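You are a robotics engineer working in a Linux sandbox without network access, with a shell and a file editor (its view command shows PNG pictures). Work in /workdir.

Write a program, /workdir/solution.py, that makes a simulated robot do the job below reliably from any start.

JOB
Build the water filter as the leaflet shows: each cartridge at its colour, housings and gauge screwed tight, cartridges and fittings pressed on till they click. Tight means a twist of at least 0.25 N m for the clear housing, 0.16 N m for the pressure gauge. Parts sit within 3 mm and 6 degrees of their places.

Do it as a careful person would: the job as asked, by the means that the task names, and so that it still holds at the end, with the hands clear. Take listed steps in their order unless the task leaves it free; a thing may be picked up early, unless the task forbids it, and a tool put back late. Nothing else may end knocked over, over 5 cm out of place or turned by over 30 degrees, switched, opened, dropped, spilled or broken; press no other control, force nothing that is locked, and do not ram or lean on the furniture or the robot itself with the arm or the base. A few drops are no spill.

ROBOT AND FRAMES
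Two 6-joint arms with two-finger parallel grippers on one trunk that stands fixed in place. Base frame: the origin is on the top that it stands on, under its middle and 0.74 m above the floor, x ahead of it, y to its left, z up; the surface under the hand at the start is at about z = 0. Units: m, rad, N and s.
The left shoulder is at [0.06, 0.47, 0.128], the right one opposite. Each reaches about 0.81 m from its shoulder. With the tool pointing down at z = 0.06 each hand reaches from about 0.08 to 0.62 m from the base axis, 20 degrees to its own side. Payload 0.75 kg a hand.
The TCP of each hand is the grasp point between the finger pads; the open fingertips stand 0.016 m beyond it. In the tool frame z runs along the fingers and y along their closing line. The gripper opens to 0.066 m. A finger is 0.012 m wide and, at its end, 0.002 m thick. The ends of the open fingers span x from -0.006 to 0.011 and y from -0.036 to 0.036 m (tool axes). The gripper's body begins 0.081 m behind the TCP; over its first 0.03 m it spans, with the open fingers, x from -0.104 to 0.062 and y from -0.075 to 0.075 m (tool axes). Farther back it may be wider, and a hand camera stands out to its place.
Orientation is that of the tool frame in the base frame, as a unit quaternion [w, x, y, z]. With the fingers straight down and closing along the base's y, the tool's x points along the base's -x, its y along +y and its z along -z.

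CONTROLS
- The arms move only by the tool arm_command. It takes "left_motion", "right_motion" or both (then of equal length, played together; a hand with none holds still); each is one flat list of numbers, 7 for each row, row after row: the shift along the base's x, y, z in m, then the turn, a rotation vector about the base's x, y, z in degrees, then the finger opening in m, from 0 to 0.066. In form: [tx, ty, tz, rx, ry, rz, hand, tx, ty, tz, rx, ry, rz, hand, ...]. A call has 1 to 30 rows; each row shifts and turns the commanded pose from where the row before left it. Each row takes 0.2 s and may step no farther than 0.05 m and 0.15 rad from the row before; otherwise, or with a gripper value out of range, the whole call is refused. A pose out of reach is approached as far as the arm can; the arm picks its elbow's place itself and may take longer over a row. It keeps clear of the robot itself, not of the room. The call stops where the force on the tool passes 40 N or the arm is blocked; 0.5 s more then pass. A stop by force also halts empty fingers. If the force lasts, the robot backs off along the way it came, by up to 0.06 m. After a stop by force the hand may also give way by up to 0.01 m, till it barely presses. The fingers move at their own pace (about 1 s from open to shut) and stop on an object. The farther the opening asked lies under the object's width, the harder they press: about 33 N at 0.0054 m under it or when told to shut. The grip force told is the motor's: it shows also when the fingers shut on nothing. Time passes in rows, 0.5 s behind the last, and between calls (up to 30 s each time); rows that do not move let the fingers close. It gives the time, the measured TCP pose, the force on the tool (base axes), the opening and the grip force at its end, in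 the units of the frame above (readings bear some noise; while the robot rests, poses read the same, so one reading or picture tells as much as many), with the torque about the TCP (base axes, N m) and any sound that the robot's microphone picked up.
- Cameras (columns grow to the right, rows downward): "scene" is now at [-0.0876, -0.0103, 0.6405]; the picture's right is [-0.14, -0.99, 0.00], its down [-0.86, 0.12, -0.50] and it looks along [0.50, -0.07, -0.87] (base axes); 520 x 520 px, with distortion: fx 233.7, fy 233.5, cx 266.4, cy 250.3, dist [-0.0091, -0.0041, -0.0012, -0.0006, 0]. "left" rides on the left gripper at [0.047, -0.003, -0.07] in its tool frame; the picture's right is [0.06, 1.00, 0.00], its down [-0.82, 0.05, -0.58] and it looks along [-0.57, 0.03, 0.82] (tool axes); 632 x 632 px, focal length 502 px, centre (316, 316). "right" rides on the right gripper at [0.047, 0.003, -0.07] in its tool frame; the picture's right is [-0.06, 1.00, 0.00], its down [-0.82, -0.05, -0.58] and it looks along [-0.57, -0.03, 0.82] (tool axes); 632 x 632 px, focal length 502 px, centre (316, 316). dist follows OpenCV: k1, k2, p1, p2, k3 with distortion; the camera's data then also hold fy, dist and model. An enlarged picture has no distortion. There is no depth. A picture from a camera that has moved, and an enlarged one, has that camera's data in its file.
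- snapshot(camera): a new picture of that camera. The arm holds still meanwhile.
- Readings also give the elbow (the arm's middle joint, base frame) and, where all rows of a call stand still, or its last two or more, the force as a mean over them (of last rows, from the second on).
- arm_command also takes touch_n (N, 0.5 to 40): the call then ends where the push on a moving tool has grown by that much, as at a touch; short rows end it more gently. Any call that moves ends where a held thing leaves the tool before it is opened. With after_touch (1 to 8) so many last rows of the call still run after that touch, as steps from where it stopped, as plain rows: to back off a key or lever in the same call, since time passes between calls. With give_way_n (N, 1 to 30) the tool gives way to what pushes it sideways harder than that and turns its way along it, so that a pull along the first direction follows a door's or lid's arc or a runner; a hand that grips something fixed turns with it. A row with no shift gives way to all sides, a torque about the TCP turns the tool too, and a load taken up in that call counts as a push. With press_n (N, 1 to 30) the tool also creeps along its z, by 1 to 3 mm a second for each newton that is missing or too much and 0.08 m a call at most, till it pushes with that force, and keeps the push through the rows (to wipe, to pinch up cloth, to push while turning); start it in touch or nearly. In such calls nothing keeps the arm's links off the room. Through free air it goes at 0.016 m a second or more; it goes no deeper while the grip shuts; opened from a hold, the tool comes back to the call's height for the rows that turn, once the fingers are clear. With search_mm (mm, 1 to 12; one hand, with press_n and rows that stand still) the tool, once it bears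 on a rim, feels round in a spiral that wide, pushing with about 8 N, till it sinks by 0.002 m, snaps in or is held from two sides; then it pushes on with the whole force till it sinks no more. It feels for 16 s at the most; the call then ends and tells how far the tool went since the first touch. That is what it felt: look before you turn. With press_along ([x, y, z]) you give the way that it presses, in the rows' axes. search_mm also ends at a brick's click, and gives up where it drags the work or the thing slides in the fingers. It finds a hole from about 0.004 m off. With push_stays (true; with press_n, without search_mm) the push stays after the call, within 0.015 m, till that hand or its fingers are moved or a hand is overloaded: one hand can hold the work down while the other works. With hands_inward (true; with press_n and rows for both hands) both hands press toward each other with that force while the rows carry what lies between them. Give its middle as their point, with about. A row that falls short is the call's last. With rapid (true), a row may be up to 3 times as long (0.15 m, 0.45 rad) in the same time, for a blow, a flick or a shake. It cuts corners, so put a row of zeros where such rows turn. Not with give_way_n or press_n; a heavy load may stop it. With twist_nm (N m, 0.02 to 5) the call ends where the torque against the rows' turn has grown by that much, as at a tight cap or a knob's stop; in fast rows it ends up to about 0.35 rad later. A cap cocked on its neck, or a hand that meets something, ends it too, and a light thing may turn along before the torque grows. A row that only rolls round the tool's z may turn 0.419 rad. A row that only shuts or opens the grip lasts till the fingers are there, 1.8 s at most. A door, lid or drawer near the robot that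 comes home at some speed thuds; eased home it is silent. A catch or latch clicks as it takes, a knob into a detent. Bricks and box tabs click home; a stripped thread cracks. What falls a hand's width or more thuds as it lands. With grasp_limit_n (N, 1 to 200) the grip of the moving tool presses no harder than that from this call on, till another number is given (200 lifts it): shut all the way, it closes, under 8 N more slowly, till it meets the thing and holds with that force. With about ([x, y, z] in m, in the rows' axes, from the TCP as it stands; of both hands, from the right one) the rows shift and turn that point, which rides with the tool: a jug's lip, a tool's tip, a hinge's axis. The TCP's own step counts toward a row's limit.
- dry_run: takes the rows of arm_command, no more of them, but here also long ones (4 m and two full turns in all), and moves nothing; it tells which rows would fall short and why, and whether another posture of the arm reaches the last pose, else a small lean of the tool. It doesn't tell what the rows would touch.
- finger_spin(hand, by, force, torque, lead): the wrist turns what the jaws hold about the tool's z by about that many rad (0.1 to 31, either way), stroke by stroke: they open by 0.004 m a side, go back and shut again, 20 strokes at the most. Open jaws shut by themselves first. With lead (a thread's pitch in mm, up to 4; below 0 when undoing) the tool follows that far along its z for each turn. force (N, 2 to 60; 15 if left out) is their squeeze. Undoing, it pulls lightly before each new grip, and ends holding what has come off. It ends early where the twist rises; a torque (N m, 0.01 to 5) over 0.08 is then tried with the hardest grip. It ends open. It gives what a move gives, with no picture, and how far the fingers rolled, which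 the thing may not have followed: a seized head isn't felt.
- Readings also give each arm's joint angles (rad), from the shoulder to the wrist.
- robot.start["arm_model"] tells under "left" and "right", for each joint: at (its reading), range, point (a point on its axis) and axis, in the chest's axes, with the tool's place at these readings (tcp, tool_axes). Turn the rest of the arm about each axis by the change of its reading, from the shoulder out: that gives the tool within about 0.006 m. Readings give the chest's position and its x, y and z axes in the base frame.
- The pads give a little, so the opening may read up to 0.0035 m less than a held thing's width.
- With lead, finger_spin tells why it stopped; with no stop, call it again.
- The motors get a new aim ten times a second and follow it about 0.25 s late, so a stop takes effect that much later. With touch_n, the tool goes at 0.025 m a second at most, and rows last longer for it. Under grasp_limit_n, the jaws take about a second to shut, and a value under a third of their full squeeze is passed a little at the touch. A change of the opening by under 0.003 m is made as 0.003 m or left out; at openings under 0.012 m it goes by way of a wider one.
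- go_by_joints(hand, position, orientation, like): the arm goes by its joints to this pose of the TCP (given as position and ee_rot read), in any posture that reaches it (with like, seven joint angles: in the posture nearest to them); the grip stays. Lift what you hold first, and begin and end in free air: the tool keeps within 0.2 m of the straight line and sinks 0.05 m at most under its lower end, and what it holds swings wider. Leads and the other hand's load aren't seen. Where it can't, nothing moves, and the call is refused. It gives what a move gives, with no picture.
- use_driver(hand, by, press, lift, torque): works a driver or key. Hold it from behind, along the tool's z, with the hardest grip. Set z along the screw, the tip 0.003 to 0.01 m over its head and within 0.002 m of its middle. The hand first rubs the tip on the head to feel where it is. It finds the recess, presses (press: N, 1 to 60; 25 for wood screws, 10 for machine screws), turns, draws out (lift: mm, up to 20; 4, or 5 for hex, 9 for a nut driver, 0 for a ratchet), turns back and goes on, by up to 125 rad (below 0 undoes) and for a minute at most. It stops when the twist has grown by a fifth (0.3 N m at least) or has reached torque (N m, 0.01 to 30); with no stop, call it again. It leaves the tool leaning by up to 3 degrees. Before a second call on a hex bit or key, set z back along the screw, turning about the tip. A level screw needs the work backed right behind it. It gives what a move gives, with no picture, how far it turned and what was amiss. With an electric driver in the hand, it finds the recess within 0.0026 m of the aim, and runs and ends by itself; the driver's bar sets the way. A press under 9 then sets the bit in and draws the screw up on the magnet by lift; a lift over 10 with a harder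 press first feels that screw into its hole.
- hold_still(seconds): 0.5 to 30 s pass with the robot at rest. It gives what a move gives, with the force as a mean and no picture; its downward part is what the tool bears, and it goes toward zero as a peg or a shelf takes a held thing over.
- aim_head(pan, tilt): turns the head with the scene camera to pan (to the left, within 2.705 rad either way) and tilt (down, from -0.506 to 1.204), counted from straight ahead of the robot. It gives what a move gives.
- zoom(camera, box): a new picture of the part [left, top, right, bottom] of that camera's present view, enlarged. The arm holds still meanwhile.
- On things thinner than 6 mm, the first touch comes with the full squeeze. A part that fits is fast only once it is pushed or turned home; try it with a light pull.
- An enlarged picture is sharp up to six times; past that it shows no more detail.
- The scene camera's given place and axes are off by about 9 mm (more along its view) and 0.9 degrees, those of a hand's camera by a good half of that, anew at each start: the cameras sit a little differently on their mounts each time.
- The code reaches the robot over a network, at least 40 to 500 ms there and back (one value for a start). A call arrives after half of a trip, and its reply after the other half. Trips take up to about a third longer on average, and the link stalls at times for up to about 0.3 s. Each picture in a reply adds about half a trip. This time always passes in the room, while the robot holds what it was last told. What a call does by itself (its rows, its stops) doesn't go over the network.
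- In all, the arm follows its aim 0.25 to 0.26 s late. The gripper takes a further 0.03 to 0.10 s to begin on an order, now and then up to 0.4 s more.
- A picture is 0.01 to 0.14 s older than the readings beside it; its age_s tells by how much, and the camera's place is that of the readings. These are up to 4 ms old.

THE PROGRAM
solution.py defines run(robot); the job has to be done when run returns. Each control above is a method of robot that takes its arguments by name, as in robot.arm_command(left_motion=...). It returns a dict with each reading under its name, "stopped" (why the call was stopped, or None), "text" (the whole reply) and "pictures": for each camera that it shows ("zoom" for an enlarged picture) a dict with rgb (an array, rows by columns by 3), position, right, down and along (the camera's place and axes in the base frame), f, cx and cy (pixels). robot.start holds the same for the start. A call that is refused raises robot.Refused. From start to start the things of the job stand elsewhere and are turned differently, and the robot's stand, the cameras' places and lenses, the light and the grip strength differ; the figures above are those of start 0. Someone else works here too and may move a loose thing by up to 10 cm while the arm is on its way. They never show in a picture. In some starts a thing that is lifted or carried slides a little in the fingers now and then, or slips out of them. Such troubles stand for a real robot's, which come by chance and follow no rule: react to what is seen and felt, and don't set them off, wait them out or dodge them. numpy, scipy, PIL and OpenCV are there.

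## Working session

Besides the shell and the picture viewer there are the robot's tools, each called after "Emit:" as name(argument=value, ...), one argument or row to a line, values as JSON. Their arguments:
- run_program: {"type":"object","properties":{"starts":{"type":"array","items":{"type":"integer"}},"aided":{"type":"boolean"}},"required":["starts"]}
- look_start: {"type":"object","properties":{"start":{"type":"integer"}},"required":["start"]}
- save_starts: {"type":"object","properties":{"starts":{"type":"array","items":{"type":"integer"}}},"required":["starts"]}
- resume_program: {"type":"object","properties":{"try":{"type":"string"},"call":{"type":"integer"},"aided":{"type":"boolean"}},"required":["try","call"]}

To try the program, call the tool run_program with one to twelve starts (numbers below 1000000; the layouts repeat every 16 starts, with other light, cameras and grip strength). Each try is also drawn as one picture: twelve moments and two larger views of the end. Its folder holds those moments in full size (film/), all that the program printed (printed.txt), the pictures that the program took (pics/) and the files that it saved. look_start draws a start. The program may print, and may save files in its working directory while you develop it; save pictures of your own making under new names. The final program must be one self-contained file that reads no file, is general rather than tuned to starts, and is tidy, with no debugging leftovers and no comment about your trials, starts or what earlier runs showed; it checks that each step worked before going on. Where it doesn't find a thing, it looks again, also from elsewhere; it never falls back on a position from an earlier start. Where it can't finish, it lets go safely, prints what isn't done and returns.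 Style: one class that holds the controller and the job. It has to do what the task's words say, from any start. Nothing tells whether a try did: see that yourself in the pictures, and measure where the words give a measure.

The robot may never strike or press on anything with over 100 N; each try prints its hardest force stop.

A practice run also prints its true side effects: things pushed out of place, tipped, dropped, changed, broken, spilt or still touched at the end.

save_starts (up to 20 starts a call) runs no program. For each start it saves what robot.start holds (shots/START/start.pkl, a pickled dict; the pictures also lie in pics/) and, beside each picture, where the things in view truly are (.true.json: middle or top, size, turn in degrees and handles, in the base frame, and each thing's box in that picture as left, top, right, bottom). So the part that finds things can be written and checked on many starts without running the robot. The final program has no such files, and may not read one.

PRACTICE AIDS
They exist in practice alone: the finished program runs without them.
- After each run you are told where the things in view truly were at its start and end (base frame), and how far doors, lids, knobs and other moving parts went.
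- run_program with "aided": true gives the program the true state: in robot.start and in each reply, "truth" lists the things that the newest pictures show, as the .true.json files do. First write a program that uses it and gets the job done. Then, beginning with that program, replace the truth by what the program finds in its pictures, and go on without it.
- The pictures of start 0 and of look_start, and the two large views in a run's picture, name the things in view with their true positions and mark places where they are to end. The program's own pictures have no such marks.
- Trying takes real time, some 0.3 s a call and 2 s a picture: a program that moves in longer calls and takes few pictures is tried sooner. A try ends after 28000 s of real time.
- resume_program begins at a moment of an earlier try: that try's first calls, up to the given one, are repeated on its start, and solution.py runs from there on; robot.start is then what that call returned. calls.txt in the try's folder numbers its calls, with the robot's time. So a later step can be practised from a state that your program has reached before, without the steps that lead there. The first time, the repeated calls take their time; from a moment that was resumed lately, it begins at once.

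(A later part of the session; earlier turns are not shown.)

```bash
cd /workdir; cat src/e_seeing.py
```

```text
    # ------------------------------------------------------------ seeing with the hands

    @staticmethod
    def camera_pose(arm, view, errors):
        """Where a hand's camera truly was, given the errors of the joints, its mount and the arm's stand."""
        true = SimpleNamespace(side=arm.side, stand=nudged(arm.told.stand, errors[2]))
        return forward(true, view.joints + errors[0]) @ view.mount @ nudged(np.eye(4), errors[1])

    def mount_view(self, arm, view):
        """Places a hand's view by the arm's calibration and masks the fingers out."""
        view.T, fingers = self.camera_pose(arm, view, arm.errors), np.zeros_like(view.open)
        for side in (-1, 1):
            points = finger_points(view.width, side, 9)
            cover(fingers, project(view, place(forward(arm, view.joints + arm.errors[0]), points[points[:, 2] > -0.045])))
        view.open = 1 - cv2.dilate(fingers, np.ones((15, 15), 'u1'))
        return develop(view)

    def look(self, arm):
        """A view from the hand at rest."""
        self.wait(arm, 2)
        view = make_view(self.call('snapshot', camera=arm.hand)['pictures'][arm.hand], arm.wood)
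        arm.wood = view.wood
        view.joints, view.mount, view.width = inverse(arm.told, self.read(arm)), inv(self.read(arm)) @ view.T, self.width(arm)
        return self.mount_view(arm, view)

    def viewpoints(self, arm, targets, yaws, tilts, heights):
        """The safe tool poses, at these heights, from which the hand's camera looks at one of the targets."""
        index, yaw, tilt, height = grid(range(len(targets)), rad(yaws), rad(tilts), heights).T
        target = np.array(targets)[index.astype(int)]
        T = tool_pose(target, bearing(arm, target) + yaw, tilt)
        eye, along = place(T, CAMERA)[:, 0], T[:, :3, :3] @ CAMERA_AXIS
        T = shifted(T, target - eye - along * ((2 * target[:, 2] - eye[:, 2] - height) / along[:, 2])[:, None])
        T = T[reaches(arm, T) & (norm(T[:, :2, 3], axis=1) > 0.17)]
        return T[self.clearance(arm, T, hand_points(WIDEST)) > 0.028]

    def look_from(self, arm, T):
        arm.opening = WIDEST
        self.travel(arm, T)
        return self.look(arm)

    def register(self, view, shift, tilt):
        """Where the base shows in a view whose camera is only roughly placed."""
        T, _ = search(view, BASE, self.base, [2.5 * shift, 2.5 * shift, 0, 0, 0, 2 * tilt])
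        return refine(view, BASE, T, [shift] * 3 + [tilt] * 3, widths=(14, 10, 6, 4, 2))

    def adjust(self, arm, views, fingers=None):
        """Fits an arm's errors so that its views show the base, and the fingers, where they are; gives the views it trusts."""
        views = [view for view in views if view.quality > max(0.22, 0.6 * max(other.quality for other in views))]
        if not views:
            return views
        spreads = np.array([[0.02, 0.01, 0.01, 0.04, 0.04, 0.04], [0.005] * 3 + [0.008] * 3,
                            [0.02, 0.02, 0.005, 0.005, 0.005, 0.03]])
        stack = SimpleNamespace(joints=np.array([view.joints for view in views]), mount=views[0].mount)

        def misfits(x):
            errors = x.reshape(3, 6) * spreads
            own = misfit(views[0], fingers, np.eye(4), stack.mount @ nudged(np.eye(4), errors[1])) if fingers else []
            return np.concatenate([x, own, *(misfit(view, view.matches, self.base, camera)
                                             for view, camera in zip(views, self.camera_pose(arm, stack, errors)))])

        x = (arm.errors / spreads).ravel()
        for scale in (20, 0.7):
            x = least_squares(misfits, x, loss='soft_l1', f_scale=scale, max_nfev=15).x
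        arm.errors = x.reshape(3, 6) * spreads
        arm.stand = nudged(arm.told.stand, arm.errors[2])
        return views

    @staticmethod
    def find_fingers(views):
        """The fingers' edges in the mean of several views, where all else is blurred; they tell how the camera sits."""
        view = develop(SimpleNamespace(**{**vars(views[0]), 'T': views[0].mount, 'open': np.ones_like(views[0].open),
                                          'rgb': sum(view.rgb.astype('f4') for view in views) / len(views)}))
        T, quality = max((fit(view, FINGERS, pose(shift * Z), [[0.016, 0.016, 0.005, 0, 0, 0]], [0.003] * 3 + [0.008] * 3)
                          for shift in np.linspace(-0.018, 0.018, 5)), key=lambda item: item[1])
        return match(view, FINGERS, T, 2) if quality > 0.35 else None

    def calibrate(self, arm):
        """Views the base from very different postures to learn where the arm's tool and camera truly are."""
        targets = origin(self.base) + 0.04 * Z - arm.side * np.outer([0, 0.07, 0.14], Y)
        poses = self.viewpoints(arm, targets, [0, 30, -30, 60, -60, 90, -90, 120, -120], [0, 15, -20], [0.26, 0.22, 0.18])
        postures, picked = inverse(arm, poses) * [3, 3, 3, 1.5, 1.5, 0.7], [0]
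        while len(picked) < 24:
            picked.append(norm(postures[:, None] - postures[picked], axis=2).min(1).argmax())
        views = []

        def take_in(view, T):
            view.plain.quality = edge_score(view, edges_of(view, BASE, T), T, 1)
            view.plain.matches = match(view, BASE, T, 2)

        for first, *rest in (picked[:12], picked[12:]):
            for i in [first, *sorted(rest, key=lambda i: abs(postures[i, 5]))]:
                with suppress(Setback):
                    view = self.look_from(arm, poses[i])
                    take_in(view, self.register(view, 0.02, 0.05))
                    views.append(view.plain)
                    self.adjust(arm, views)
            fingers = len(views) > 7 and self.find_fingers(views)
            if fingers and len(self.adjust(arm, views, fingers)) > 3:
                for _ in range(2):
                    for view in (self.mount_view(arm, view) for view in views):
                        take_in(view, fit(view, BASE, self.base, [[0.004, 0.004, 0, 0, 0, 0]], [0.002] * 3 + [0.005] * 3)[0])
                    trusted = self.adjust(arm, views, fingers)
                if len(trusted) > 6:
                    return
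        raise Setback(f'the {arm.hand} camera does not see the base and the fingers well enough')

    def assembly(self):
        """A model of the base with the parts that are finished on it."""
        done = [part for part in self.parts if part.done]
        whole = model(np.vstack([BASE.shape, *(moved(inv(self.base) @ part.T, part.model.shape) for part in done)]),
                      [], sum((part.model.rims for part in done), BASE.rims), BASE.lines)
        return whole, self.shapes(*done)

    def base_in(self, view):
        """The base as this view has it, which takes up what the calibration leaves."""
        whole, others = self.assembly()
        hidden = np.zeros_like(view.open)
        for part in (arm.load for arm in self.arms if arm.load):
            if part.kind == 'ring':
                hidden[view.tints['red'] > 0.3] = 1
            else:
                hidden |= silhouette(view, moved(part.T, part.model.shape))
        view.open = view.open * (1 - cv2.dilate(hidden, np.ones((5, 5), 'u1')))
        if shown(view, whole, self.base, others) < 35:
            return self.base
        T, quality = fit(view, whole, self.base, [[0.004, 0.004, 0, 0, 0, 0], [0.015, 0.015, 0, 0, 0, 0.045]],
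                         [0.002, 0.002, 0.001, 0.002, 0.002, 0.005], others=others)
        return T if quality > 0.3 else self.base

    # ------------------------------------------------------------ seeing from the head

    def scene_view(self, box):
        view = make_view(self.call('zoom', camera='scene', box=[float(edge) for edge in box])['pictures']['zoom'])
        view.T = self.scene_fix @ view.T
        return develop(view)

    def find_base(self):
        """Finds the base, which from then on fixes the frame, and the leaflet."""
        for pan, tilt in [(0, 1.05), (0.15, 0.95), (-0.15, 1.15)]:
            self.call('aim_head', pan=pan, tilt=tilt)
            wide = develop(make_view(self.call('snapshot', camera='scene')['pictures']['scene']))
            self.base = self.search_base(wide)
            middle = project(wide, origin(self.base) + 0.04 * Z)[0]
            self.base_box = [*middle - 0.29 * wide.f, *middle + 0.29 * wide.f]
            view = self.scene_view(self.base_box)
            seen = self.register(view, 0.008, 0.016)
            if edge_score(view, edges_of(view, BASE, seen), seen, 1) > 0.35:
                break
        else:
            raise Setback('the base is not in sight')
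        self.base = spun(pose(origin(seen) * [1, 1, 0]), heading(seen[:3, 0]))
        self.scene_fix = self.base @ inv(seen)
        wide.T = self.scene_fix @ wide.T
        corners = project(wide, np.array([[0.2, 0.57, 0], [0.2, -0.57, 0], [0.7, 0, 0.13], [-0.02, 0, 0]]))
        (left, _), (right, _), (_, top), (_, bottom) = corners.clip(0, len(wide.open))
        self.tiles = [[x, top, x + bottom - top, bottom] for x in (left, right - bottom + top)]
        view = self.scene_view(self.tiles[0])
        poses = nudged(self.base, grid(np.arange(0.1, 0.3, 0.003), np.arange(-0.05, 0.25, 0.003), *[[0]] * 4))
        self.leaflet = poses[colour_score(view, LEAFLET, poses).argmax()]

    @staticmethod
    def search_base(view):
        poses = nudged(np.eye(4), grid(np.arange(0.1, 0.6, 0.01), np.arange(-0.3, 0.3, 0.01), [0], [0], [0],
                                       rad(np.arange(-30, 31, 6))))
        return search(view, BASE, poses[colour_score(view, BASE, poses).argmax()], [0.02, 0.02, 0, 0, 0, 0.08])[0]

    def follow_base(self):
        """Notes where the base has been pushed to, with the parts on it."""
        self.park_all()
        whole, others = self.assembly()
        T, quality = fit(self.scene_view(self.base_box), whole, self.base, [[0.004, 0.004, 0, 0, 0, 0.02], [0.1, 0.1, 0, 0, 0, 0.3]],
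                         [0.003, 0.003, 0, 0, 0, 0.015], others=others)
        if quality > 0.3:
            for part in self.parts:
                if part.seat:
                    part.T = T @ inv(self.base) @ part.T
            self.base = T

    def missing(self):
        return [kind for kind in PARTS
                if sum(p.kind == kind for p in self.parts) < sum(step.kind == kind for step in STEPS)]

    def occupant(self, seat):
        return next((part for part in self.parts if part.seat is seat), None)

    def still_there(self, part, views):
        """Whether a view shows the part at its place, or none could show it."""
        others = self.shapes(part)
        shares = [shown(view, part.model, part.T, others) / len(edges_of(view, part.model, part.T)[0]) for view in views]
        view = views[int(np.argmax(shares))]
        return max(shares) < 0.4 or search(view, part.model, part.T, [0.01, 0.01, 0, 0, 0, 0], others=others)[1] > 0.25

    def lose(self, part):
        """Forgets a part, to be looked for anew."""
        self.parts = self.others(part)
        self.last_places = [place(part.T, part.model.skin).mean(0) * [1, 1, 0], *self.last_places[:1]]

    def explained(self, view, plate=('white', 'grey')):
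        """A copy of a view without the colours of the known parts, and without these colours of the base."""
        view = SimpleNamespace(**{**vars(view), 'tints': dict(view.tints)})
        explain(view, [place(self.base, grid([-0.07, 0.07], [-0.19, 0.19], [0, 0.033])), *map(skin, moved(self.base, BASE.shape))], plate)
        explain(view, map(skin, np.vstack([MAST[:2], self.shapes()])))
        return view

    def detect(self, views, barred=()):
        """Adds the missing parts that these views show standing on the top, away from the barred places; gives them."""
        views, known = [self.explained(view) for view in views], len(self.parts)
        spots = np.where((self.gaps(SPOTS + 0.02 * Z) > 0.008) & (SPOTS[..., 1] > self.base[1, 3] - BENCH), 1, np.nan)[..., None] * SPOTS
        for kind in self.missing():
            found = [item for view in views for item in spot(view, PARTS[kind], spots + REST_HEIGHT * Z * (kind == 'ring'), 5, self.shapes())]
            for T, quality in sorted(found, key=lambda item: -item[1]):
                taken = [*barred, *(part.T for part in self.parts)]
                if quality > 0.3 and kind in self.missing() and all(norm((T - other)[:2, 3]) > 0.025 for other in taken):
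                    self.parts.append(new_part(kind, T))
                    for view in views:
                        explain(view, map(skin, moved(T, PARTS[kind].shape)))
        return self.parts[known:]

    def suspects(self, views, backdrops):
        """The likeliest places where these views show a thing that is not accounted for."""
        spots = SPOTS + 2 * PLATE[2] * Z * (gap_to_box(SPOTS + 0.01 * Z, self.base, PLATE) < 0)[..., None]
        found = [item for view, backdrop in zip(views, backdrops)
                 for item in oddities(self.explained(view, ['grey' if backdrop else 'odd']), spots, backdrop)
                 if self.gaps(item[1] + 0.015 * Z) > 0.004 and (backdrop or item[1][1] > self.base[1, 3] - BENCH)]
        return [near for _, near in sorted(found, key=lambda item: -item[0])[:4]]

    def candidates(self, view, near):
        """The ways, with their merits, in which a hand's view may show a missing part near this place:
        standing, fallen or on its seat."""
        edge = gap_to_box(near * [1, 1, 0] + PLATE[2] * Z, self.base, PLATE)[0]
        beside, upon = self.explained(view, ['wood', 'odd']), self.explained(view, ['wood'])
        for kind in self.missing():
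            looks = PARTS[kind]
            floors = itertools.compress([(0, beside), (2 * PLATE[2], upon), (REST_HEIGHT, beside)],
                                        [edge > -0.7 * looks.radius, edge < 0.8 * looks.radius, edge > 0 and kind == 'ring'])
            for (floor, sight), rest in itertools.product(floors, looks.rests if self.backdrops else looks.rests[:1]):
                T, quality = settle_in(sight, looks, shifted(rest, [*near[:2], floor]), self.around())
                T, uneven = read_end(sight, looks, T)
                if self.gaps(place(T, looks.skin)).min() > -0.007:
                    yield merit(sight, looks, T, quality) - 2 * max(uneven - 0.05, 0) * (abs(T[2, 2]) > 0.95), new_part(kind, T)
            for seat in STEPS:
                part = new_part(kind, self.base @ seat.T, seat)
                if seat.kind == kind and not self.occupant(seat) and norm(origin(part.T)[:2] - near[:2]) < 0.04:
                    quality = self.view_seat(upon, part)
                    yield merit(upon, looks, part.T, quality) + 0.1, part

    def identify(self, view, near):
        """Adds the missing part that a hand's view shows near this place; a second view decides between ways to lie."""
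        def second_opinion(part):
            spreads = freedom(part.model, part.T)
            again = fit(other, part.model, part.T, [[0.01, 0.01, 0, 0, 0, 4 * spreads[5]]], spreads, others=self.around())
            return merit(other, part.model, *again)

        found = [(worth, part) for worth, part in self.candidates(view, near) if worth > 0.62]
        if found and np.ptp([lean(part.T) for _, part in found]) > rad(10) and (other := self.look_over(near + 0.01 * Z)):
            found = [(worth + second_opinion(part), part) for worth, part in found]
        if found:
            self.parts.append(max(found, key=lambda item: item[0])[1])

    def examine(self, near, doubtful=None):
        """Looks for the missing parts at and round a place; a doubtful part there must show itself anew."""
        view = self.look_over(near + (doubtful.model.height / 2 if doubtful else 0.01) * Z)
        if view:
            self.parts = self.others(doubtful)
            self.identify(view, near)
        if view and self.missing():
            standing = self.detect([view])
            self.parts = self.others(*standing)
            for other in [origin(part.T) for part in standing] + self.suspects([view], [None]):
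                self.identify(view, other)

    def look_over(self, target):
        """A steep view of a place from a hand that gets there, and from a new side each time."""
        options = [(0.1 * rank + 10 * T[2, :3] @ CAMERA_AXIS + 0.5 * (arm.side * target[1] > 0)
                    + 20 * sum(norm(origin(T - old)) < 0.05 for old in self.vantages), arm, T)
                   for arm in self.arms
                   for rank, T in enumerate(self.viewpoints(arm, [target], [0, 70, -70], [-15, 5, 25], [0.24, 0.2]))]
        for _, arm, T in sorted(options, key=lambda option: option[0])[:4]:
            self.vantages.append(T)
            with suppress(Setback):
                self.park(self.arms[arm.side < 0])
                return self.look_from(arm, T)
        return None

    def survey(self, *wanted):
        """Brings the places of the loose parts up to date. The hands check what the head has newly found,
        and search the whole top for a wanted part that it does not see."""
        views = [self.scene_view(box) for box in self.tiles]
        for part in self.parts:
            if not part.seat and not self.still_there(part, views):
                self.lose(part)
        checked = []
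        while self.missing() and len(checked) < 5 and (found := self.detect(views, checked)):
            for part in found:
                if self.backdrops or not part.model.round:
                    checked.append(part.T)
                    self.examine(place(part.T, part.model.skin).mean(0) * [1, 1, 0], part)
        for near in self.last_places + self.suspects(views, self.backdrops) if self.missing() else []:
            if self.missing():
                self.examine(near)
        eye = origin(views[0].T) * [1, 1, 0]
        hidden = [(origin(p.T) + 0.15 * (origin(p.T) - eye)) * [1, 1, 0] for p in self.parts if p.model.height > 0.05]
        for near in hidden + list(grid([0.12, 0.3, 0.48], [-0.42, -0.14, 0.14, 0.42], [0])):
            if set(self.missing()) & set(wanted):
                self.examine(near)
        self.backdrops = self.backdrops or [view.plain for view in views]
        self.park_all()

    # ------------------------------------------------------------ seeing a part from close by

    def around(self, *skipped):
        return np.vstack([self.shapes(*skipped), moved(self.base, BASE.shape)])

    def locate(self, view, part):
        """Finds a part near its known place."""
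        others, spreads = self.around(part), freedom(part.model, part.T)
        T, quality = search(view, part.model, part.T, [0.014, 0.014, 0, 0, 0, 5 * spreads[5]], others=others)
        if quality < 0.2:
            self.lose(part)
            raise Setback(f'the {part.kind} is not where it was')
        T = refine(view, part.model, T, spreads, others=others)
        part.T, _ = read_end(view, part.model, T)
        if part.T is not T:
            raise Setback(f'the {part.kind} lies the other way round')

    def check_hold(self, arm, view):
        """Finds how the load lies in the fingers now."""
        self.check_grip(arm)
        part, tool = arm.load, self.tool(arm)
        T, spin = tool @ arm.hold, int(part.kind == 'elbow')
        ahead = np.cross(tool[:3, 1], T[:3, 2])
        frame = pose(place(tool, np.array([PAD, 0, 0.01]))[0], np.c_[ahead, np.cross(T[:3, 2], ahead), T[:3, 2]])
        ring = part.kind == 'ring'
        ranges = [[0.0015, 0.001, 0.002, 0, 0, 0], [0.0015, 0.001, 0.008, 0, 0, 0],
                  [0.004, 0.001, 0.004, 0, 0.1, 0] if ring else [0.0015, 0.001, 0.008, 0, 0.1, 0.1 * spin],
                  [0.002, 0.001, 0.004, 0, 0.1 if spin else 0.4, 0.6 * spin], [0.004, 0, 0.3 * part.model.height, 0, 0.15, 0]]
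        T, quality = fit(view, part.model if spin else part.model.core, T, ranges,
                         [0.001, 0.0007, 0.002, 0.03 if ring else 0.005, 0.02, 0.05 * spin], frame)
        if quality < 0.1:
            raise Setback(f'the {part.kind} does not lie in the fingers as it should')
        arm.hold, part.T = inv(tool) @ T, T

    def view_seat(self, view, part):
        """Finds how a part sits on its seat; tells how well the view shows it there."""
        home, spin = self.base_in(view) @ part.seat.T, 0 if part.model.round else 1
        if part.kind == 'ring':
            way, tilt, offset, height = grid(YAWS, rad([0, 8, 16, 22, 28, 34]), [0, 0.003, 0.006, 0.01], np.arange(0, 0.023, 0.003)).T
            low = np.c_[np.cos(way), np.sin(way), 0 * way]
            poses = nudged(home, np.c_[low * offset[:, None] + np.outer(height, Z), np.cross(Z, low) * tilt[:, None]])
            poses = poses[(height > 0.028 * np.sin(tilt) - 0.002) & (offset < 0.001 + 0.02 * tilt)]
            others, edges = self.around(part), edges_of(view, part.model, home)
            rough = edge_scores(view, edges, poses, 4) + colour_score(view, part.model, poses)
            fits = [refine(view, part.model, T, [0.002, 0.002, 0.003, 0.1, 0.1, 0], others=others, widths=(10, 6, 3, 2))
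                    for T in poses[np.argsort(-rough)[:24:4]]]
            fits = [refine(view, part.model, home, [0.0004] * 3 + [0.005] * 3, others=others, widths=(6, 3, 2))] + [
                T for T in fits if place(inv(home) @ T, circle(0.028))[:, 2].min() > -0.003]
            qualities = [score(view, part.model, T[None], others=others)[0] + 0.12 * (T is fits[0]) for T in fits]
            T, quality = fits[int(np.argmax(qualities))], max(qualities)
        else:
            T, quality = fit(view, part.model, shifted(home, 0.006 * Z), [[aside, aside, 0.009, 0, 0, 0.4 * spin] for aside in (0.001, 0.006)],
                             [0.0003, 0.0003, 0.004, 0.003, 0.003, 0.05 * spin], others=self.around(part))
        part.T = self.base @ part.seat.T @ inv(home) @ T
        return quality

    def inspect(self, arm, part):
        """Looks at a part on its seat, from above if need be; gives its pose in the seat's frame."""
        if self.view_seat(self.look(arm), part) < 0.2:
            view = self.look_over(origin(part.T) + part.model.height / 2 * Z)
            if not view or self.view_seat(view, part) < 0.15:
                if not part.fast:
                    self.lose(part)
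                    raise Setback(f'the {part.kind} is not on its seat')
                part.T = self.base @ part.seat.T
        return inv(self.base @ part.seat.T) @ part.T
```

```bash
cd /workdir; cat src/f_planning.py src/g_job.py
```

```text
    # ------------------------------------------------------------ planning

    def shapes(self, *skipped):
        return np.vstack([np.zeros((0, 9))] + [moved(part.T, part.model.shape) for part in self.others(*skipped)])

    def others(self, *skipped):
        return [part for part in self.parts if not any(part is other for other in skipped)]

    def gaps(self, points, *skipped):
        """Each point's distance from the room and its things, up to 0.03 m; the top and the plate may be come close to."""
        flat = points.reshape(-1, 3)
        x, y, z = place(inv(self.leaflet), flat).T
        board = np.max([0.8 * (LEAFLET_SLOPE * z - x), -y - 0.03, y - LEAFLET_WIDTH], 0)
        plate = gap_to_box(flat, self.base, PLATE) + 0.013 * ramp(z - 2 * PLATE[2], -0.002, 0)
        gap = np.min([z + 0.013, SILL - x, board, plate], 0).clip(None, 0.03)
        for shape in [MAST, *(moved(arm.stand, TURRET) for arm in self.arms), *np.split(moved(self.base, BASE.shape), [3, 6, 9]),
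                      *(moved(part.T, part.model.shape) for part in self.others(*skipped))]:
            ends, margin = shape[:, :6].reshape(-1, 3), shape[:, 6:8].max() + 0.03
            near = np.flatnonzero(z < ends[:, 2].max() + 0.035)
            near = near[((flat[near] > ends.min(0) - margin) & (flat[near] < ends.max(0) + margin)).all(1)]
            gap[near] = np.minimum(gap[near], gap_to_shape(flat[near], shape))
        return gap.reshape(points.shape[:-1])

    def clearance(self, arm, poses, points, *skipped):
        """For each tool pose, how near these points of the tool and the arm's links come to anything."""
        elbow = elbow_of(arm, inverse(arm, poses))
        links = np.concatenate([np.linspace(0.3 * origin(arm.stand) + 0.7 * elbow, elbow, 2, axis=-2),
                                np.linspace(elbow, wrist_of(poses), 6, axis=-2)], -2)
        links = [links + 0.035 * way for way in (-Z, X, -X, Y, -Y)]
        return self.gaps(np.concatenate([place(poses, points), *links], -2), *skipped).min(-1)

    def travel(self, arm, goal):
        """Goes to the goal by the shortest of several ways that keeps the arm and its load clear."""
        start, q = self.tool(arm), self.joints(arm)
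        points = hand_points(max(arm.opening, self.width(arm)))
        if arm.load:
            points = np.vstack([points, place(arm.hold, arm.load.model.skin), place(arm.hold, circle(0.012))])

        def rising(T, height):
            return [drawn_in(arm, shifted(T, rise * Z)) for rise in np.linspace(0, height - T[2, 3], 4)[1:] if rise > 0.002]

        def route(height, detour):
            up, down = rising(start, height), [*rising(goal, height)[::-1], goal]
            middle = forward(arm, (inverse(arm, [start, *up][-1]) + inverse(arm, down[0])) / 2)
            legs = [up, [drawn_in(arm, shifted(middle, detour)), down[0]], down[1:]]
            poses = forward(arm, joint_path(arm, q, sum(legs, []), 0.018))
            steps = np.diff(origin(poses), axis=0)
            gap = self.clearance(arm, poses, points, arm.load)
            risk = ((0.03 - np.minimum(gap[1:], gap[:-1])) / 0.008) ** 2 @ norm(steps[:, :2], axis=1)
            barred = gap.min() < min(gap[0], gap[-1], 0.008) - 0.002 or not reaches(arm, poses[len(poses) // 2])
            return norm(steps, axis=1).sum() + risk + 10 * barred + 8 * (1 - reaches(arm, poses).mean()), legs

        heights = np.arange(min(start[2, 3], goal[2, 3]), 0.37, 0.03)
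        cost, legs = min((route(height, 0 * Z) for height in heights), key=lambda item: item[0])
        if cost > 10:
            cost, legs = min((route(height, detour) for height in heights[::2] for detour in circle(0.09, 0.03)),
                             key=lambda item: item[0])
        if cost > 10 or not reaches(arm, goal):
            arm.shunned.append(goal)
            raise Setback(f'the {arm.hand} arm has no clear way')
        for leg in filter(None, legs):
            self.move(arm, *leg)

    def park(self, arm):
        if not arm.parked:
            self.travel(arm, self.parking(arm))
            arm.parked = True

    def park_all(self):
        for arm in self.arms:
            self.park(arm)

    @staticmethod
    def parking(arm):
        return tool_pose([0.24, -0.5 * arm.side, 0.27], 0)

    def burdens(self, arm, part, grasps, opening, standoffs, lift):
        """What each tool pose at a part costs, with its way in and out and a lift; infinite where it is barred."""
        way = np.array([backed(grasps, share * standoffs[:, None]) for share in (0, 0.5, 1)])
        able = reaches(arm, way[::2]).all(0) & reaches(arm, shifted(grasps, lift * Z))
        palm = place(grasps[able], PALM)
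        able[able] = np.minimum(palm[..., 2], gap_to_box(palm, self.base, PLATE)).min(-1) > 0.006
        way = way[:, able]
        gap = self.clearance(arm, way, hand_points(opening), part).min(0)
        costs, q = np.full(able.shape, np.inf), inverse(arm, way[0])
        posture = 0.4 * ramp(stretch(arm, way[0]), 0.57, 0.6) + 3 * ramp(q[:, 4], rad(35), rad(15)) + 0.06 * q[:, 5] ** 2
        costs[able] = np.where(gap > 0.002, (ramp(gap, 0.016, 0) * 3.2) ** 2 + posture, np.inf)
        for T in arm.shunned:
            costs += 4 * ramp(norm(place(grasps, PALM) - place(T, PALM), axis=-1).mean(-1), 0.09, 0.03)
        return costs

    def grasp_costs(self, arm, part, T, lift=0.015):
        """The cost of every grasp of a part that stands at T, by grip and yaw."""
        return self.burdens(arm, part, T @ part.model.grasps, part.model.opening, part.model.standoffs, lift)

    @staticmethod
    def pairings(model, taking, giving):
        """Costs by grip, yaw of the grasp, and the part's turn from taking to giving."""
        return np.stack([model.costs + taking + np.roll(giving, -k, 1) for k in range(len(YAWS))], -1)

    def free_spots(self, part):
        """Places on the top in front of or beside the base with room all round."""
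        spots = grid(np.arange(0.14, self.base[0, 3] + 0.07, 0.04), np.arange(-0.44, 0.45, 0.04), [0])
        room = self.gaps(spots[:, None] + np.vstack([circle(r, 0.018, 12) for r in (0.01, 0.04)]), part).min(1)
        return spots[(room > 0.015) & (gap_to_box(spots, self.base, PLATE) > 0.06) & (abs(spots[:, 1]) < spots[:, 0] + 0.1)]

    def plan(self, seat):
        """The best next carry toward filling the seat: straight to it, or to a spot where the part can be taken anew."""
        parts = [part for part in self.parts if part.kind == seat.kind and not part.seat]
        if not parts:
            raise Setback(f'no loose {seat.kind} is in sight')
        if all(lean(part.T) > rad(15) for part in parts):
            return self.plan_righting(parts[0])
        parts = [part for part in parts if lean(part.T) <= rad(15)]
        model, T, plans = parts[0].model, self.base @ seat.T, []
        dropped = seat.entry + 0.008 if seat.kind == 'ring' else 0
        steep = np.where(abs(model.tilts) > model.steepest, np.inf, 0)[:, None]
        giving = [self.grasp_costs(arm, parts[0], shifted(T, dropped * Z), seat.entry + HOVER - dropped) + steep
                  for arm in self.arms]
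        takers = [(part, arm, self.grasp_costs(arm, part, part.T)) for part in parts for arm in self.arms]

        def offer(part, arm, costs, target, seat):
            grip, yaw, spin = np.unravel_index(costs.argmin(), costs.shape)
            plans.append(SimpleNamespace(cost=costs.min(), part=part, arm=arm, seat=seat, target=spun(target, YAWS[spin]),
                                         grip=grip_of(model, grip, yaw)))

        keyed = 0 if model.round else np.where(YAWS == 0, 0, np.inf)
        for part, arm, taking in takers:
            offer(part, arm, self.pairings(model, taking, giving[arm.side > 0]) + keyed, T, seat)
        if min(plan.cost for plan in plans) > RELAY_COST + 1 and seat.kind != 'ring':
            takers = sorted(takers, key=lambda item: self.pairings(model, item[2], np.zeros_like(item[2])).min())[:2]
            for spot in sorted(self.free_spots(parts[0]), key=lambda spot: norm(spot - origin(T)))[:30]:
                there = [self.grasp_costs(arm, takers[0][0], pose(spot)) for arm in self.arms]
                onward = np.min([self.pairings(model, b, a).min((0, 1)) for a, b in zip(there, giving)], 0)
                for part, arm, taking in takers:
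                    costs = self.pairings(model, taking, there[arm.side > 0]) + (onward.min() if model.round else onward)
                    offer(part, arm, costs + RELAY_COST, pose(spot), None)
        best = min(plans, key=lambda plan: plan.cost)
        if np.isinf(best.cost):
            raise Setback(f'no grasp brings the {seat.kind} to its place')
        return best

    def plan_righting(self, part):
        """The best carry that stands a fallen part up, or else lays it so that the next carry can."""
        model, grips, options = part.model, list(fallen_grips(part.model, part.T)), []
        tipping = 0.55 * np.arctan(2 * model.shape[0, 6] / model.height)
        for arm, grip in itertools.product(self.arms, grips):
            taking = self.burdens(arm, part, (part.T @ grip.T)[None, None], grip.opening, np.array([grip.standoff]), 0.02).item()
            for tilt in RIGHTING_TILTS if np.isfinite(taking) else []:
                T = tool_pose(0 * Z, 0, tilt) @ inv(grip.T)
                T = shifted(T, -np.r_[place(T, model.waist * Z)[0, :2], place(T, model.skin)[:, 2].min()])
                miss = abs(lean(T) - lean(model.rests))
                if miss[0] < tipping or miss.min() < rad(10):
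                    outlook = 4 * miss[0] / tipping if miss[0] < tipping else 14 + 20 * (T[2, 2] < -0.9) + 10 * miss.min()
                    options.append((taking + outlook + tilt ** 2 + grip.cost, arm, grip, T))
        spots = self.free_spots(part)
        frames = spun(pose(spots)[:, None], YAWS)
        standoffs, tilted = np.full(len(spots), 0.06), backed(tool_pose(0.015 * Z, 0, rad(45)), 0.007)
        onward = np.min([self.burdens(arm, part, frames @ tilted, WIDEST, standoffs, 0.02) for arm in self.arms], 0).clip(None, 20)
        best = SimpleNamespace(cost=np.inf)
        for bound, arm, grip, T in sorted(options, key=lambda option: option[0]):
            if bound > best.cost - 2:
                break
            costs = bound + self.burdens(arm, part, frames @ T @ grip.T, grip.opening, standoffs, 0.03)
            costs += 3 * norm(spots - origin(part.T), axis=1)[:, None]
            if lean(T) > tipping:
                costs += np.roll(onward, -round(heading(-T[:3, 2]) / YAWS[1]), 1)
            if costs.min(initial=np.inf) < best.cost:
                best = SimpleNamespace(cost=costs.min(), part=part, arm=arm, seat=None, grip=grip,
                                       target=frames[np.unravel_index(costs.argmin(), costs.shape)] @ T)
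        if np.isinf(best.cost):
            self.lose(part)
            raise Setback(f'no hand can pick up the fallen {part.kind}')
        return best

    def plan_turning(self, part):
        """The arm, the upright grasp and the pose to come from for screwing a part that stands on its thread."""
        options = []
        for arm, tips, tilt in itertools.product(self.arms, THREADS[part.kind].tips, rad([0, 2, 4, 6, 8])):
            yaw = bearing(arm, origin(part.T))
            grasp = backed(tool_pose(origin(part.T) + (tips + 0.008) * Z, yaw, tilt), TIP - 0.008)
            standoff = part.model.height - tips + 0.024
            starts = backed(tool_pose(origin(grasp), yaw, rad(np.arange(0, 41, 8))), standoff)
            sweep = self.gaps(place(spun(grasp, YAWS), hand_points(part.model.width + SLACK, 9)), part).min()
            if reaches(arm, grasp) and reaches(arm, starts).any() and sweep > 0.002:
                cost = 0.5 * np.degrees(tilt) - 10 * tips + 6 * ramp(sweep, 0.009, 0.002) + stretch(arm, grasp)
                options.append((cost, arm, inv(part.T) @ grasp, inv(part.T) @ starts[np.argmax(stretch(arm, starts) < REACH - 0.004)]))
        if not options:
            raise Setback(f'no hand can turn the {part.kind}')
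        return min(options, key=lambda option: option[0])[1:]

    def plan_push(self, part, point, opening, yaw_costs=0):
        """The arm and the tool pose that put the fingertips on this point from above."""
        tilts = TILTS[:7, None]
        poses = backed(tool_pose(point, YAWS, tilts), TIP) @ pose(-PAD * X)
        costs = np.array([self.burdens(arm, part, shifted(poses, 0.02 * Z), opening, np.full(len(tilts), 0.04), 0)
                          + (tilts / 0.2) ** 2 + yaw_costs for arm in self.arms])
        if np.isinf(costs.min()):
            raise Setback(f'no hand can push the {part.kind} home')
        side, tilt, yaw = np.unravel_index(costs.argmin(), costs.shape)
        return self.arms[side], poses[tilt, yaw]

    # ------------------------------------------------------------ handling

    def close_in(self, arm, start, goal):
        """Goes from start to goal in ever slower stages; gives the error that is left."""
        way = forward(arm, joint_path(arm, inverse(arm, start), [goal], 0.001))
        self.move(arm, way[len(way) // 8], way[-min(17, len(way) // 2)])
        self.move(arm, way[-5], step=0.006)
        return self.settle(arm, goal, aside=0.0015)

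    def approach(self, arm, part, grasp, start, opening):
        """Brings the open fingers round a part by sight; grasp and start are tool poses in the part's frame."""
        arm.opening = opening
        for _ in range(3):
            self.travel(arm, drawn_in(arm, part.T @ start))
            before = origin(part.T)
            self.locate(self.look(arm), part)
            if norm(origin(part.T) - before) < 0.008:
                break
        if norm(self.close_in(arm, drawn_in(arm, part.T @ start), part.T @ grasp)) > 0.005:
            arm.shunned.append(part.T @ grasp)
            self.move(arm, drawn_in(arm, part.T @ start))
            raise Setback(f'the fingers did not get round the {part.kind}')

    def holds(self, arm, width):
        return -0.005 < self.width(arm) - width < 0.004 and self.width(arm) > 0.003

    def check_grip(self, arm):
        if not self.holds(arm, arm.grip.width):
            raise Setback(f'the {arm.load.kind} is not in the fingers')

    def take(self, arm, part, grip):
        self.approach(arm, part, grip.T, backed(grip.T, grip.standoff), grip.opening)
        self.fingers(arm, 0)
        arm.load, arm.grip, arm.source, arm.hold = part, grip, part.T, inv(self.tool(arm)) @ part.T
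        arm.hold[1, 3] = inv(grip.T)[1, 3]
        self.vantages = []
        self.check_grip(arm)

    def carry(self, arm, target, height):
        """Brings the load to this height over the target and looks at it there; gives the view."""
        for _ in range(3):
            self.travel(arm, drawn_in(arm, shifted(target, height * Z) @ inv(arm.hold)))
            view, expected = self.look(arm), place(self.tool(arm) @ arm.hold, arm.load.model.skin)
            self.check_hold(arm, view)
            if norm(place(arm.load.T, arm.load.model.skin) - expected, axis=1).max() < 0.007:
                break
        return view

    def lower(self, arm, target, height, **tolerances):
        """Lowers the load till its foot is at this height over the target; gives the error that is left."""
        goal = shifted(target, height * Z) @ inv(arm.hold)
        if self.tool(arm)[2, 3] > goal[2, 3] + 0.007:
            self.move(arm, shifted(goal, 0.004 * Z), step=0.006)
        return self.settle(arm, goal, **tolerances)

    def withdraw(self, arm, start, distance):
        """Lifts the load, or draws the empty hand back along its fingers, slowly till it has come free."""
        way = Z if arm.load else -start[:3, 2]
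        for _ in range(4):
            self.move(arm, drawn_in(arm, shifted(start, 0.015 * way)), step=0.006)
            if (origin(self.tool(arm)) - origin(start)) @ way > 0.009:
                break
        if distance:
            self.move(arm, drawn_in(arm, shifted(start, distance * way)))

    def release(self, arm):
        part, grasp = arm.load, self.tool(arm)
        part.T, arm.load = grasp @ arm.hold, None
        self.fingers(arm, arm.grip.opening)
        self.withdraw(arm, grasp, arm.grip.standoff)

    def set_down(self, arm, target):
        """Sets the load down from over the target."""
        part = arm.load
        self.lower(arm, target, 0.005, aside=0.004, upright=0.002)
        self.press(arm, 1.5)
        self.release(arm)
        part.T = shifted(target, (part.T - target)[:3, 3] * [1, 1, 0])

    def lay_down(self, arm, target):
        """Lifts the load, turns it as the target has it and leaves it there, to be looked for anew."""
        part, lift = arm.load, 0.025 + 0.3 * arm.load.model.height
        self.withdraw(arm, self.tool(arm), lift)
        self.travel(arm, drawn_in(arm, shifted(target, lift * Z) @ inv(arm.hold)))
        self.set_down(arm, target)
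        self.lose(part)

    # ------------------------------------------------------------ mounting

    def mount(self, arm, seat, target):
        """Sets the load on its seat and lets go of it."""
        part, on_base = arm.load, inv(self.base) @ target
        for spiral in (3, 4, 5):
            view = self.carry(arm, self.base @ on_base, seat.entry + HOVER + 0.022 * (seat.kind == 'ring'))
            target = self.base_in(view) @ on_base
            try:
                if self.insert(arm, seat, target, spiral):
                    part.seat = seat
            finally:
                if not part.seat:
                    depth = seat.entry - (inv(target) @ self.tool(arm) @ arm.hold)[2, 3]
                    self.withdraw(arm, self.tool(arm), max(depth, 0) + HOVER)
            if part.seat:
                self.release(arm)
                self.judge(arm, part)
                return
        raise Setback(f'the {seat.kind} does not go onto its seat')

    def insert(self, arm, seat, target, spiral):
        """Lowers the load onto its guide and presses it home unless it has a thread; tells whether it went on."""
        self.lower(arm, target, seat.entry + 0.003, aside=0.0008)
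        self.check_grip(arm)
        if seat.kind == 'ring':
            self.lower(arm, target, seat.entry - 0.001, tries=1)
            return True
        if seat.kind == 'housing':
            if self.lower(arm, target, seat.entry - 0.012, aside=0.003, upright=0.004, tries=2)[2] > 0.006:
                self.press(arm, 6, search_mm=6)
            if self.lower(arm, target, 0.018, upright=0.002)[2] > 0.008:
                return False
            self.press(arm, 3)
            return True
        for feel in ({}, {'search_mm': spiral}):
            self.press(arm, 5, **feel)
            if not self.clicked:
                self.check_hold(arm, self.look(arm))
            if self.clicked or (inv(target) @ arm.load.T)[2, 3] < min(seat.entry, 0.014) - 0.0025:
                if not self.clicked and seat.kind not in THREADS:
                    self.press(arm, PUSH)
                return True
        return False

    def judge(self, arm, part):
        """Looks at a part on its seat and notes whether it is finished."""
        part.fast |= self.clicked
        T = self.inspect(arm, part)
        if part.kind == 'ring':
            part.done = T[2, 3] < 0.002 and lean(T) < rad(4)
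        else:
            part.fast |= part.pushes > 2 and T[2, 3] < 0.003
            aligned = part.model.round or abs(heading(T[:3, 0])) < rad(min(3.5 + part.pushes, 5.5))
            part.done = part.fast and aligned and T[2, 3] < 0.004
        if part.done:
            part.T = spun(self.base @ part.seat.T, heading(T[:3, 0]))

    def stroke_ring(self, part):
        """Strokes a ring that hangs askew on its socket outward and down by its high side."""
        axis, opening = part.T[:3, 2], 0.048
        arm, goal = self.plan_push(part, origin(self.base @ part.seat.T) + 0.007 * Z, opening,
                                   12 * np.cos(YAWS - heading(axis)) ** 2)
        out = goal[:3, 1] * -np.sign(goal[:3, 1] @ axis)
        touch = origin(part.T) + 0.0245 * (out - out @ axis * axis) + 0.006 * axis
        first = shifted(goal, touch + 0.003 * Z - place(goal, FINGERTIPS)[0] - (opening / 2 + 0.001) * out)
        self.reach_down(arm, first, opening)
        rim = shifted(goal, min(0.018, first[2, 3] - goal[2, 3] - 0.007) * Z + 0.001 * out)
        self.move(arm, shifted(first, -0.004 * Z), rim, step=0.003)
        self.settle(arm, goal, aside=0.002, upright=0.002, tries=3)
        self.withdraw(arm, goal, 0.06)
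        self.judge(arm, part)

    def push_home(self, part):
        """Pushes a part down its seat with the fingertips."""
        arm, goal = self.plan_push(part, origin(part.T) + (part.model.height + 0.002) * Z, 0.004)
        self.reach_down(arm, goal, 0.004)
        self.press(arm, FINGERTIP_PUSH)
        part.pushes += 1
        self.withdraw(arm, goal, 0.05)
        self.fingers(arm, part.model.opening)
        self.judge(arm, part)

    def align(self, part):
        """Takes hold of a fitting on its seat, turns it the right way, and beyond if a click holds it, and presses it home."""
        costs = np.array([part.model.costs + self.grasp_costs(arm, part, part.T, 0) for arm in self.arms])
        if np.isinf(costs.min()):
            raise Setback(f'no hand can take hold of the {part.kind}')
        side, grip, yaw = np.unravel_index(costs.argmin(), costs.shape)
        arm = self.arms[side]
        self.take(arm, part, grip_of(part.model, grip, yaw))
        for share in (3 if part.fast else 1, 1, 1, 1):
            part.T = self.tool(arm) @ arm.hold
            error = heading((inv(self.base @ part.seat.T) @ part.T)[:3, 0])
            if abs(error) > rad(1):
                self.move(arm, spun(part.T, -np.clip(share * error, -0.4, 0.4)) @ inv(arm.hold), step=0.006)
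        self.press(arm, PUSH)
        part.pushes += 1
        self.release(arm)
        self.judge(arm, part)

    def reach_down(self, arm, goal, opening):
        start, arm.opening = drawn_in(arm, backed(goal, 0.04)), opening
        self.travel(arm, start)
        self.close_in(arm, start, goal)

    def screw(self, part):
        """Turns a part down its thread, stroke by stroke, till the twist asked for is reached."""
        arm, grasp, start = self.plan_turning(part)
        on_rim = (inv(self.base @ part.seat.T) @ part.T)[2, 3] > 0.011
        self.approach(arm, part, grasp, start, part.model.opening)
        if on_rim:
            self.fingers(arm, 0)
            self.press(arm, 6, search_mm=3)
        self.fingers(arm, part.model.width + SLACK)
        for _ in range(6):
            self.roll(arm, -STROKE - arm.side * self.joints(arm)[5], twist_nm=0.3)
            self.fingers(arm, 0)
            gripped = self.holds(arm, part.model.width)
            stopped = gripped and self.roll(arm, STROKE - 0.1 - arm.side * self.joints(arm)[5], step=0.09, twist_nm=0.2)
            part.fast = bool(stopped) and self.tighten(arm, THREADS[part.kind].twist)
            self.fingers(arm, part.model.width + SLACK)
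            if stopped or not gripped:
                self.move(arm, part.T @ grasp)
            if part.fast or not gripped:
                break
        self.move(arm, part.T @ grasp)
        self.fingers(arm, part.model.opening)
        self.move(arm, drawn_in(arm, part.T @ start))
        self.judge(arm, part)

    def tighten(self, arm, twist):
        """Turns on in small steps; tells whether the wrist comes to bear this twist."""
        for _ in range(9):
            self.roll(arm, 0.025)
            if self.twist(arm) > twist:
                return True
        return False

    # ------------------------------------------------------------ the job

    def advance(self, seat):
        """Does the next thing that the seat needs."""
        self.clicked = False
        self.follow_base()
        if not self.occupant(seat):
            self.survey(seat.kind)
        part = self.occupant(seat)
        if part:
            finish = {'gauge': self.screw, 'housing': self.screw, 'ring': self.stroke_ring, 'elbow': self.align, 'spout': self.align}
            finish.get(part.kind, self.push_home)(part)
            return
        plan = self.plan(seat)
        self.take(plan.arm, plan.part, plan.grip)
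        if lean(plan.part.T) > rad(15):
            self.lay_down(plan.arm, plan.target)
            return
        self.withdraw(plan.arm, self.tool(plan.arm), 0)
        if plan.seat:
            self.mount(plan.arm, seat, plan.target)
        else:
            self.carry(plan.arm, plan.target, HOVER)
            self.set_down(plan.arm, plan.target)

    def filled(self, seat):
        return any(part.seat is seat and part.done for part in self.parts)

    def free_hands(self):
        """Puts back whatever a hand still holds."""
        for arm in self.arms:
            part = arm.load
            if part and not part.seat and self.width(arm) > 0.003:
                self.lay_down(arm, arm.source)
            elif part:
                self.release(arm)
                if not part.seat:
                    self.lose(part)

    def prepare(self):
        for arm in self.arms:
            self.move(arm, shifted(self.tool(arm), max(0.26 - self.tool(arm)[2, 3], 0) * Z), self.parking(arm))
            arm.parked = True
        self.find_base()
        self.detect([self.scene_view(box) for box in self.tiles])
        for arm in self.arms:
            self.calibrate(arm)
            self.park_all()
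        self.parts = []
        self.survey(*PARTS)

    def ordered_steps(self):
        """The leaflet's steps; of like parts, the one that is hardest to reach comes first, while it has no neighbours."""
        def nearness(seat):
            return -min(norm(origin(self.base @ seat.T) - origin(arm.stand)) for arm in self.arms)

        return [seat for _, like in itertools.groupby(STEPS, lambda seat: seat.kind) for seat in sorted(like, key=nearness)]

    def assemble(self):
        """Works on the first unfinished step till none is left. After too many tries a part that is on its seat
        is left as it is, while an empty seat ends the work."""
        steps = self.ordered_steps()
        tries = [0] * len(steps)
        while due := [i for i, seat in enumerate(steps) if not self.filled(seat) and (tries[i] < PATIENCE or not self.occupant(seat))]:
            if tries[due[0]] == PATIENCE:
                return
            tries[due[0]] += 1
            try:
                self.free_hands()
                self.advance(steps[due[0]])
            except Setback as setback:
                print(f'{steps[due[0]].kind}: {setback}')

    def build(self):
        try:
            self.prepare()
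            self.assemble()
        except Setback as setback:
            print(setback)
        for _ in range(3):
            with suppress(Setback):
                self.free_hands()
                self.park_all()
        left = [seat.kind for seat in STEPS if not self.filled(seat)]
        print('Not done: ' + ', '.join(left) if left else 'The filter is built.')


def run(robot):
    FilterBuilder(robot).build()
```

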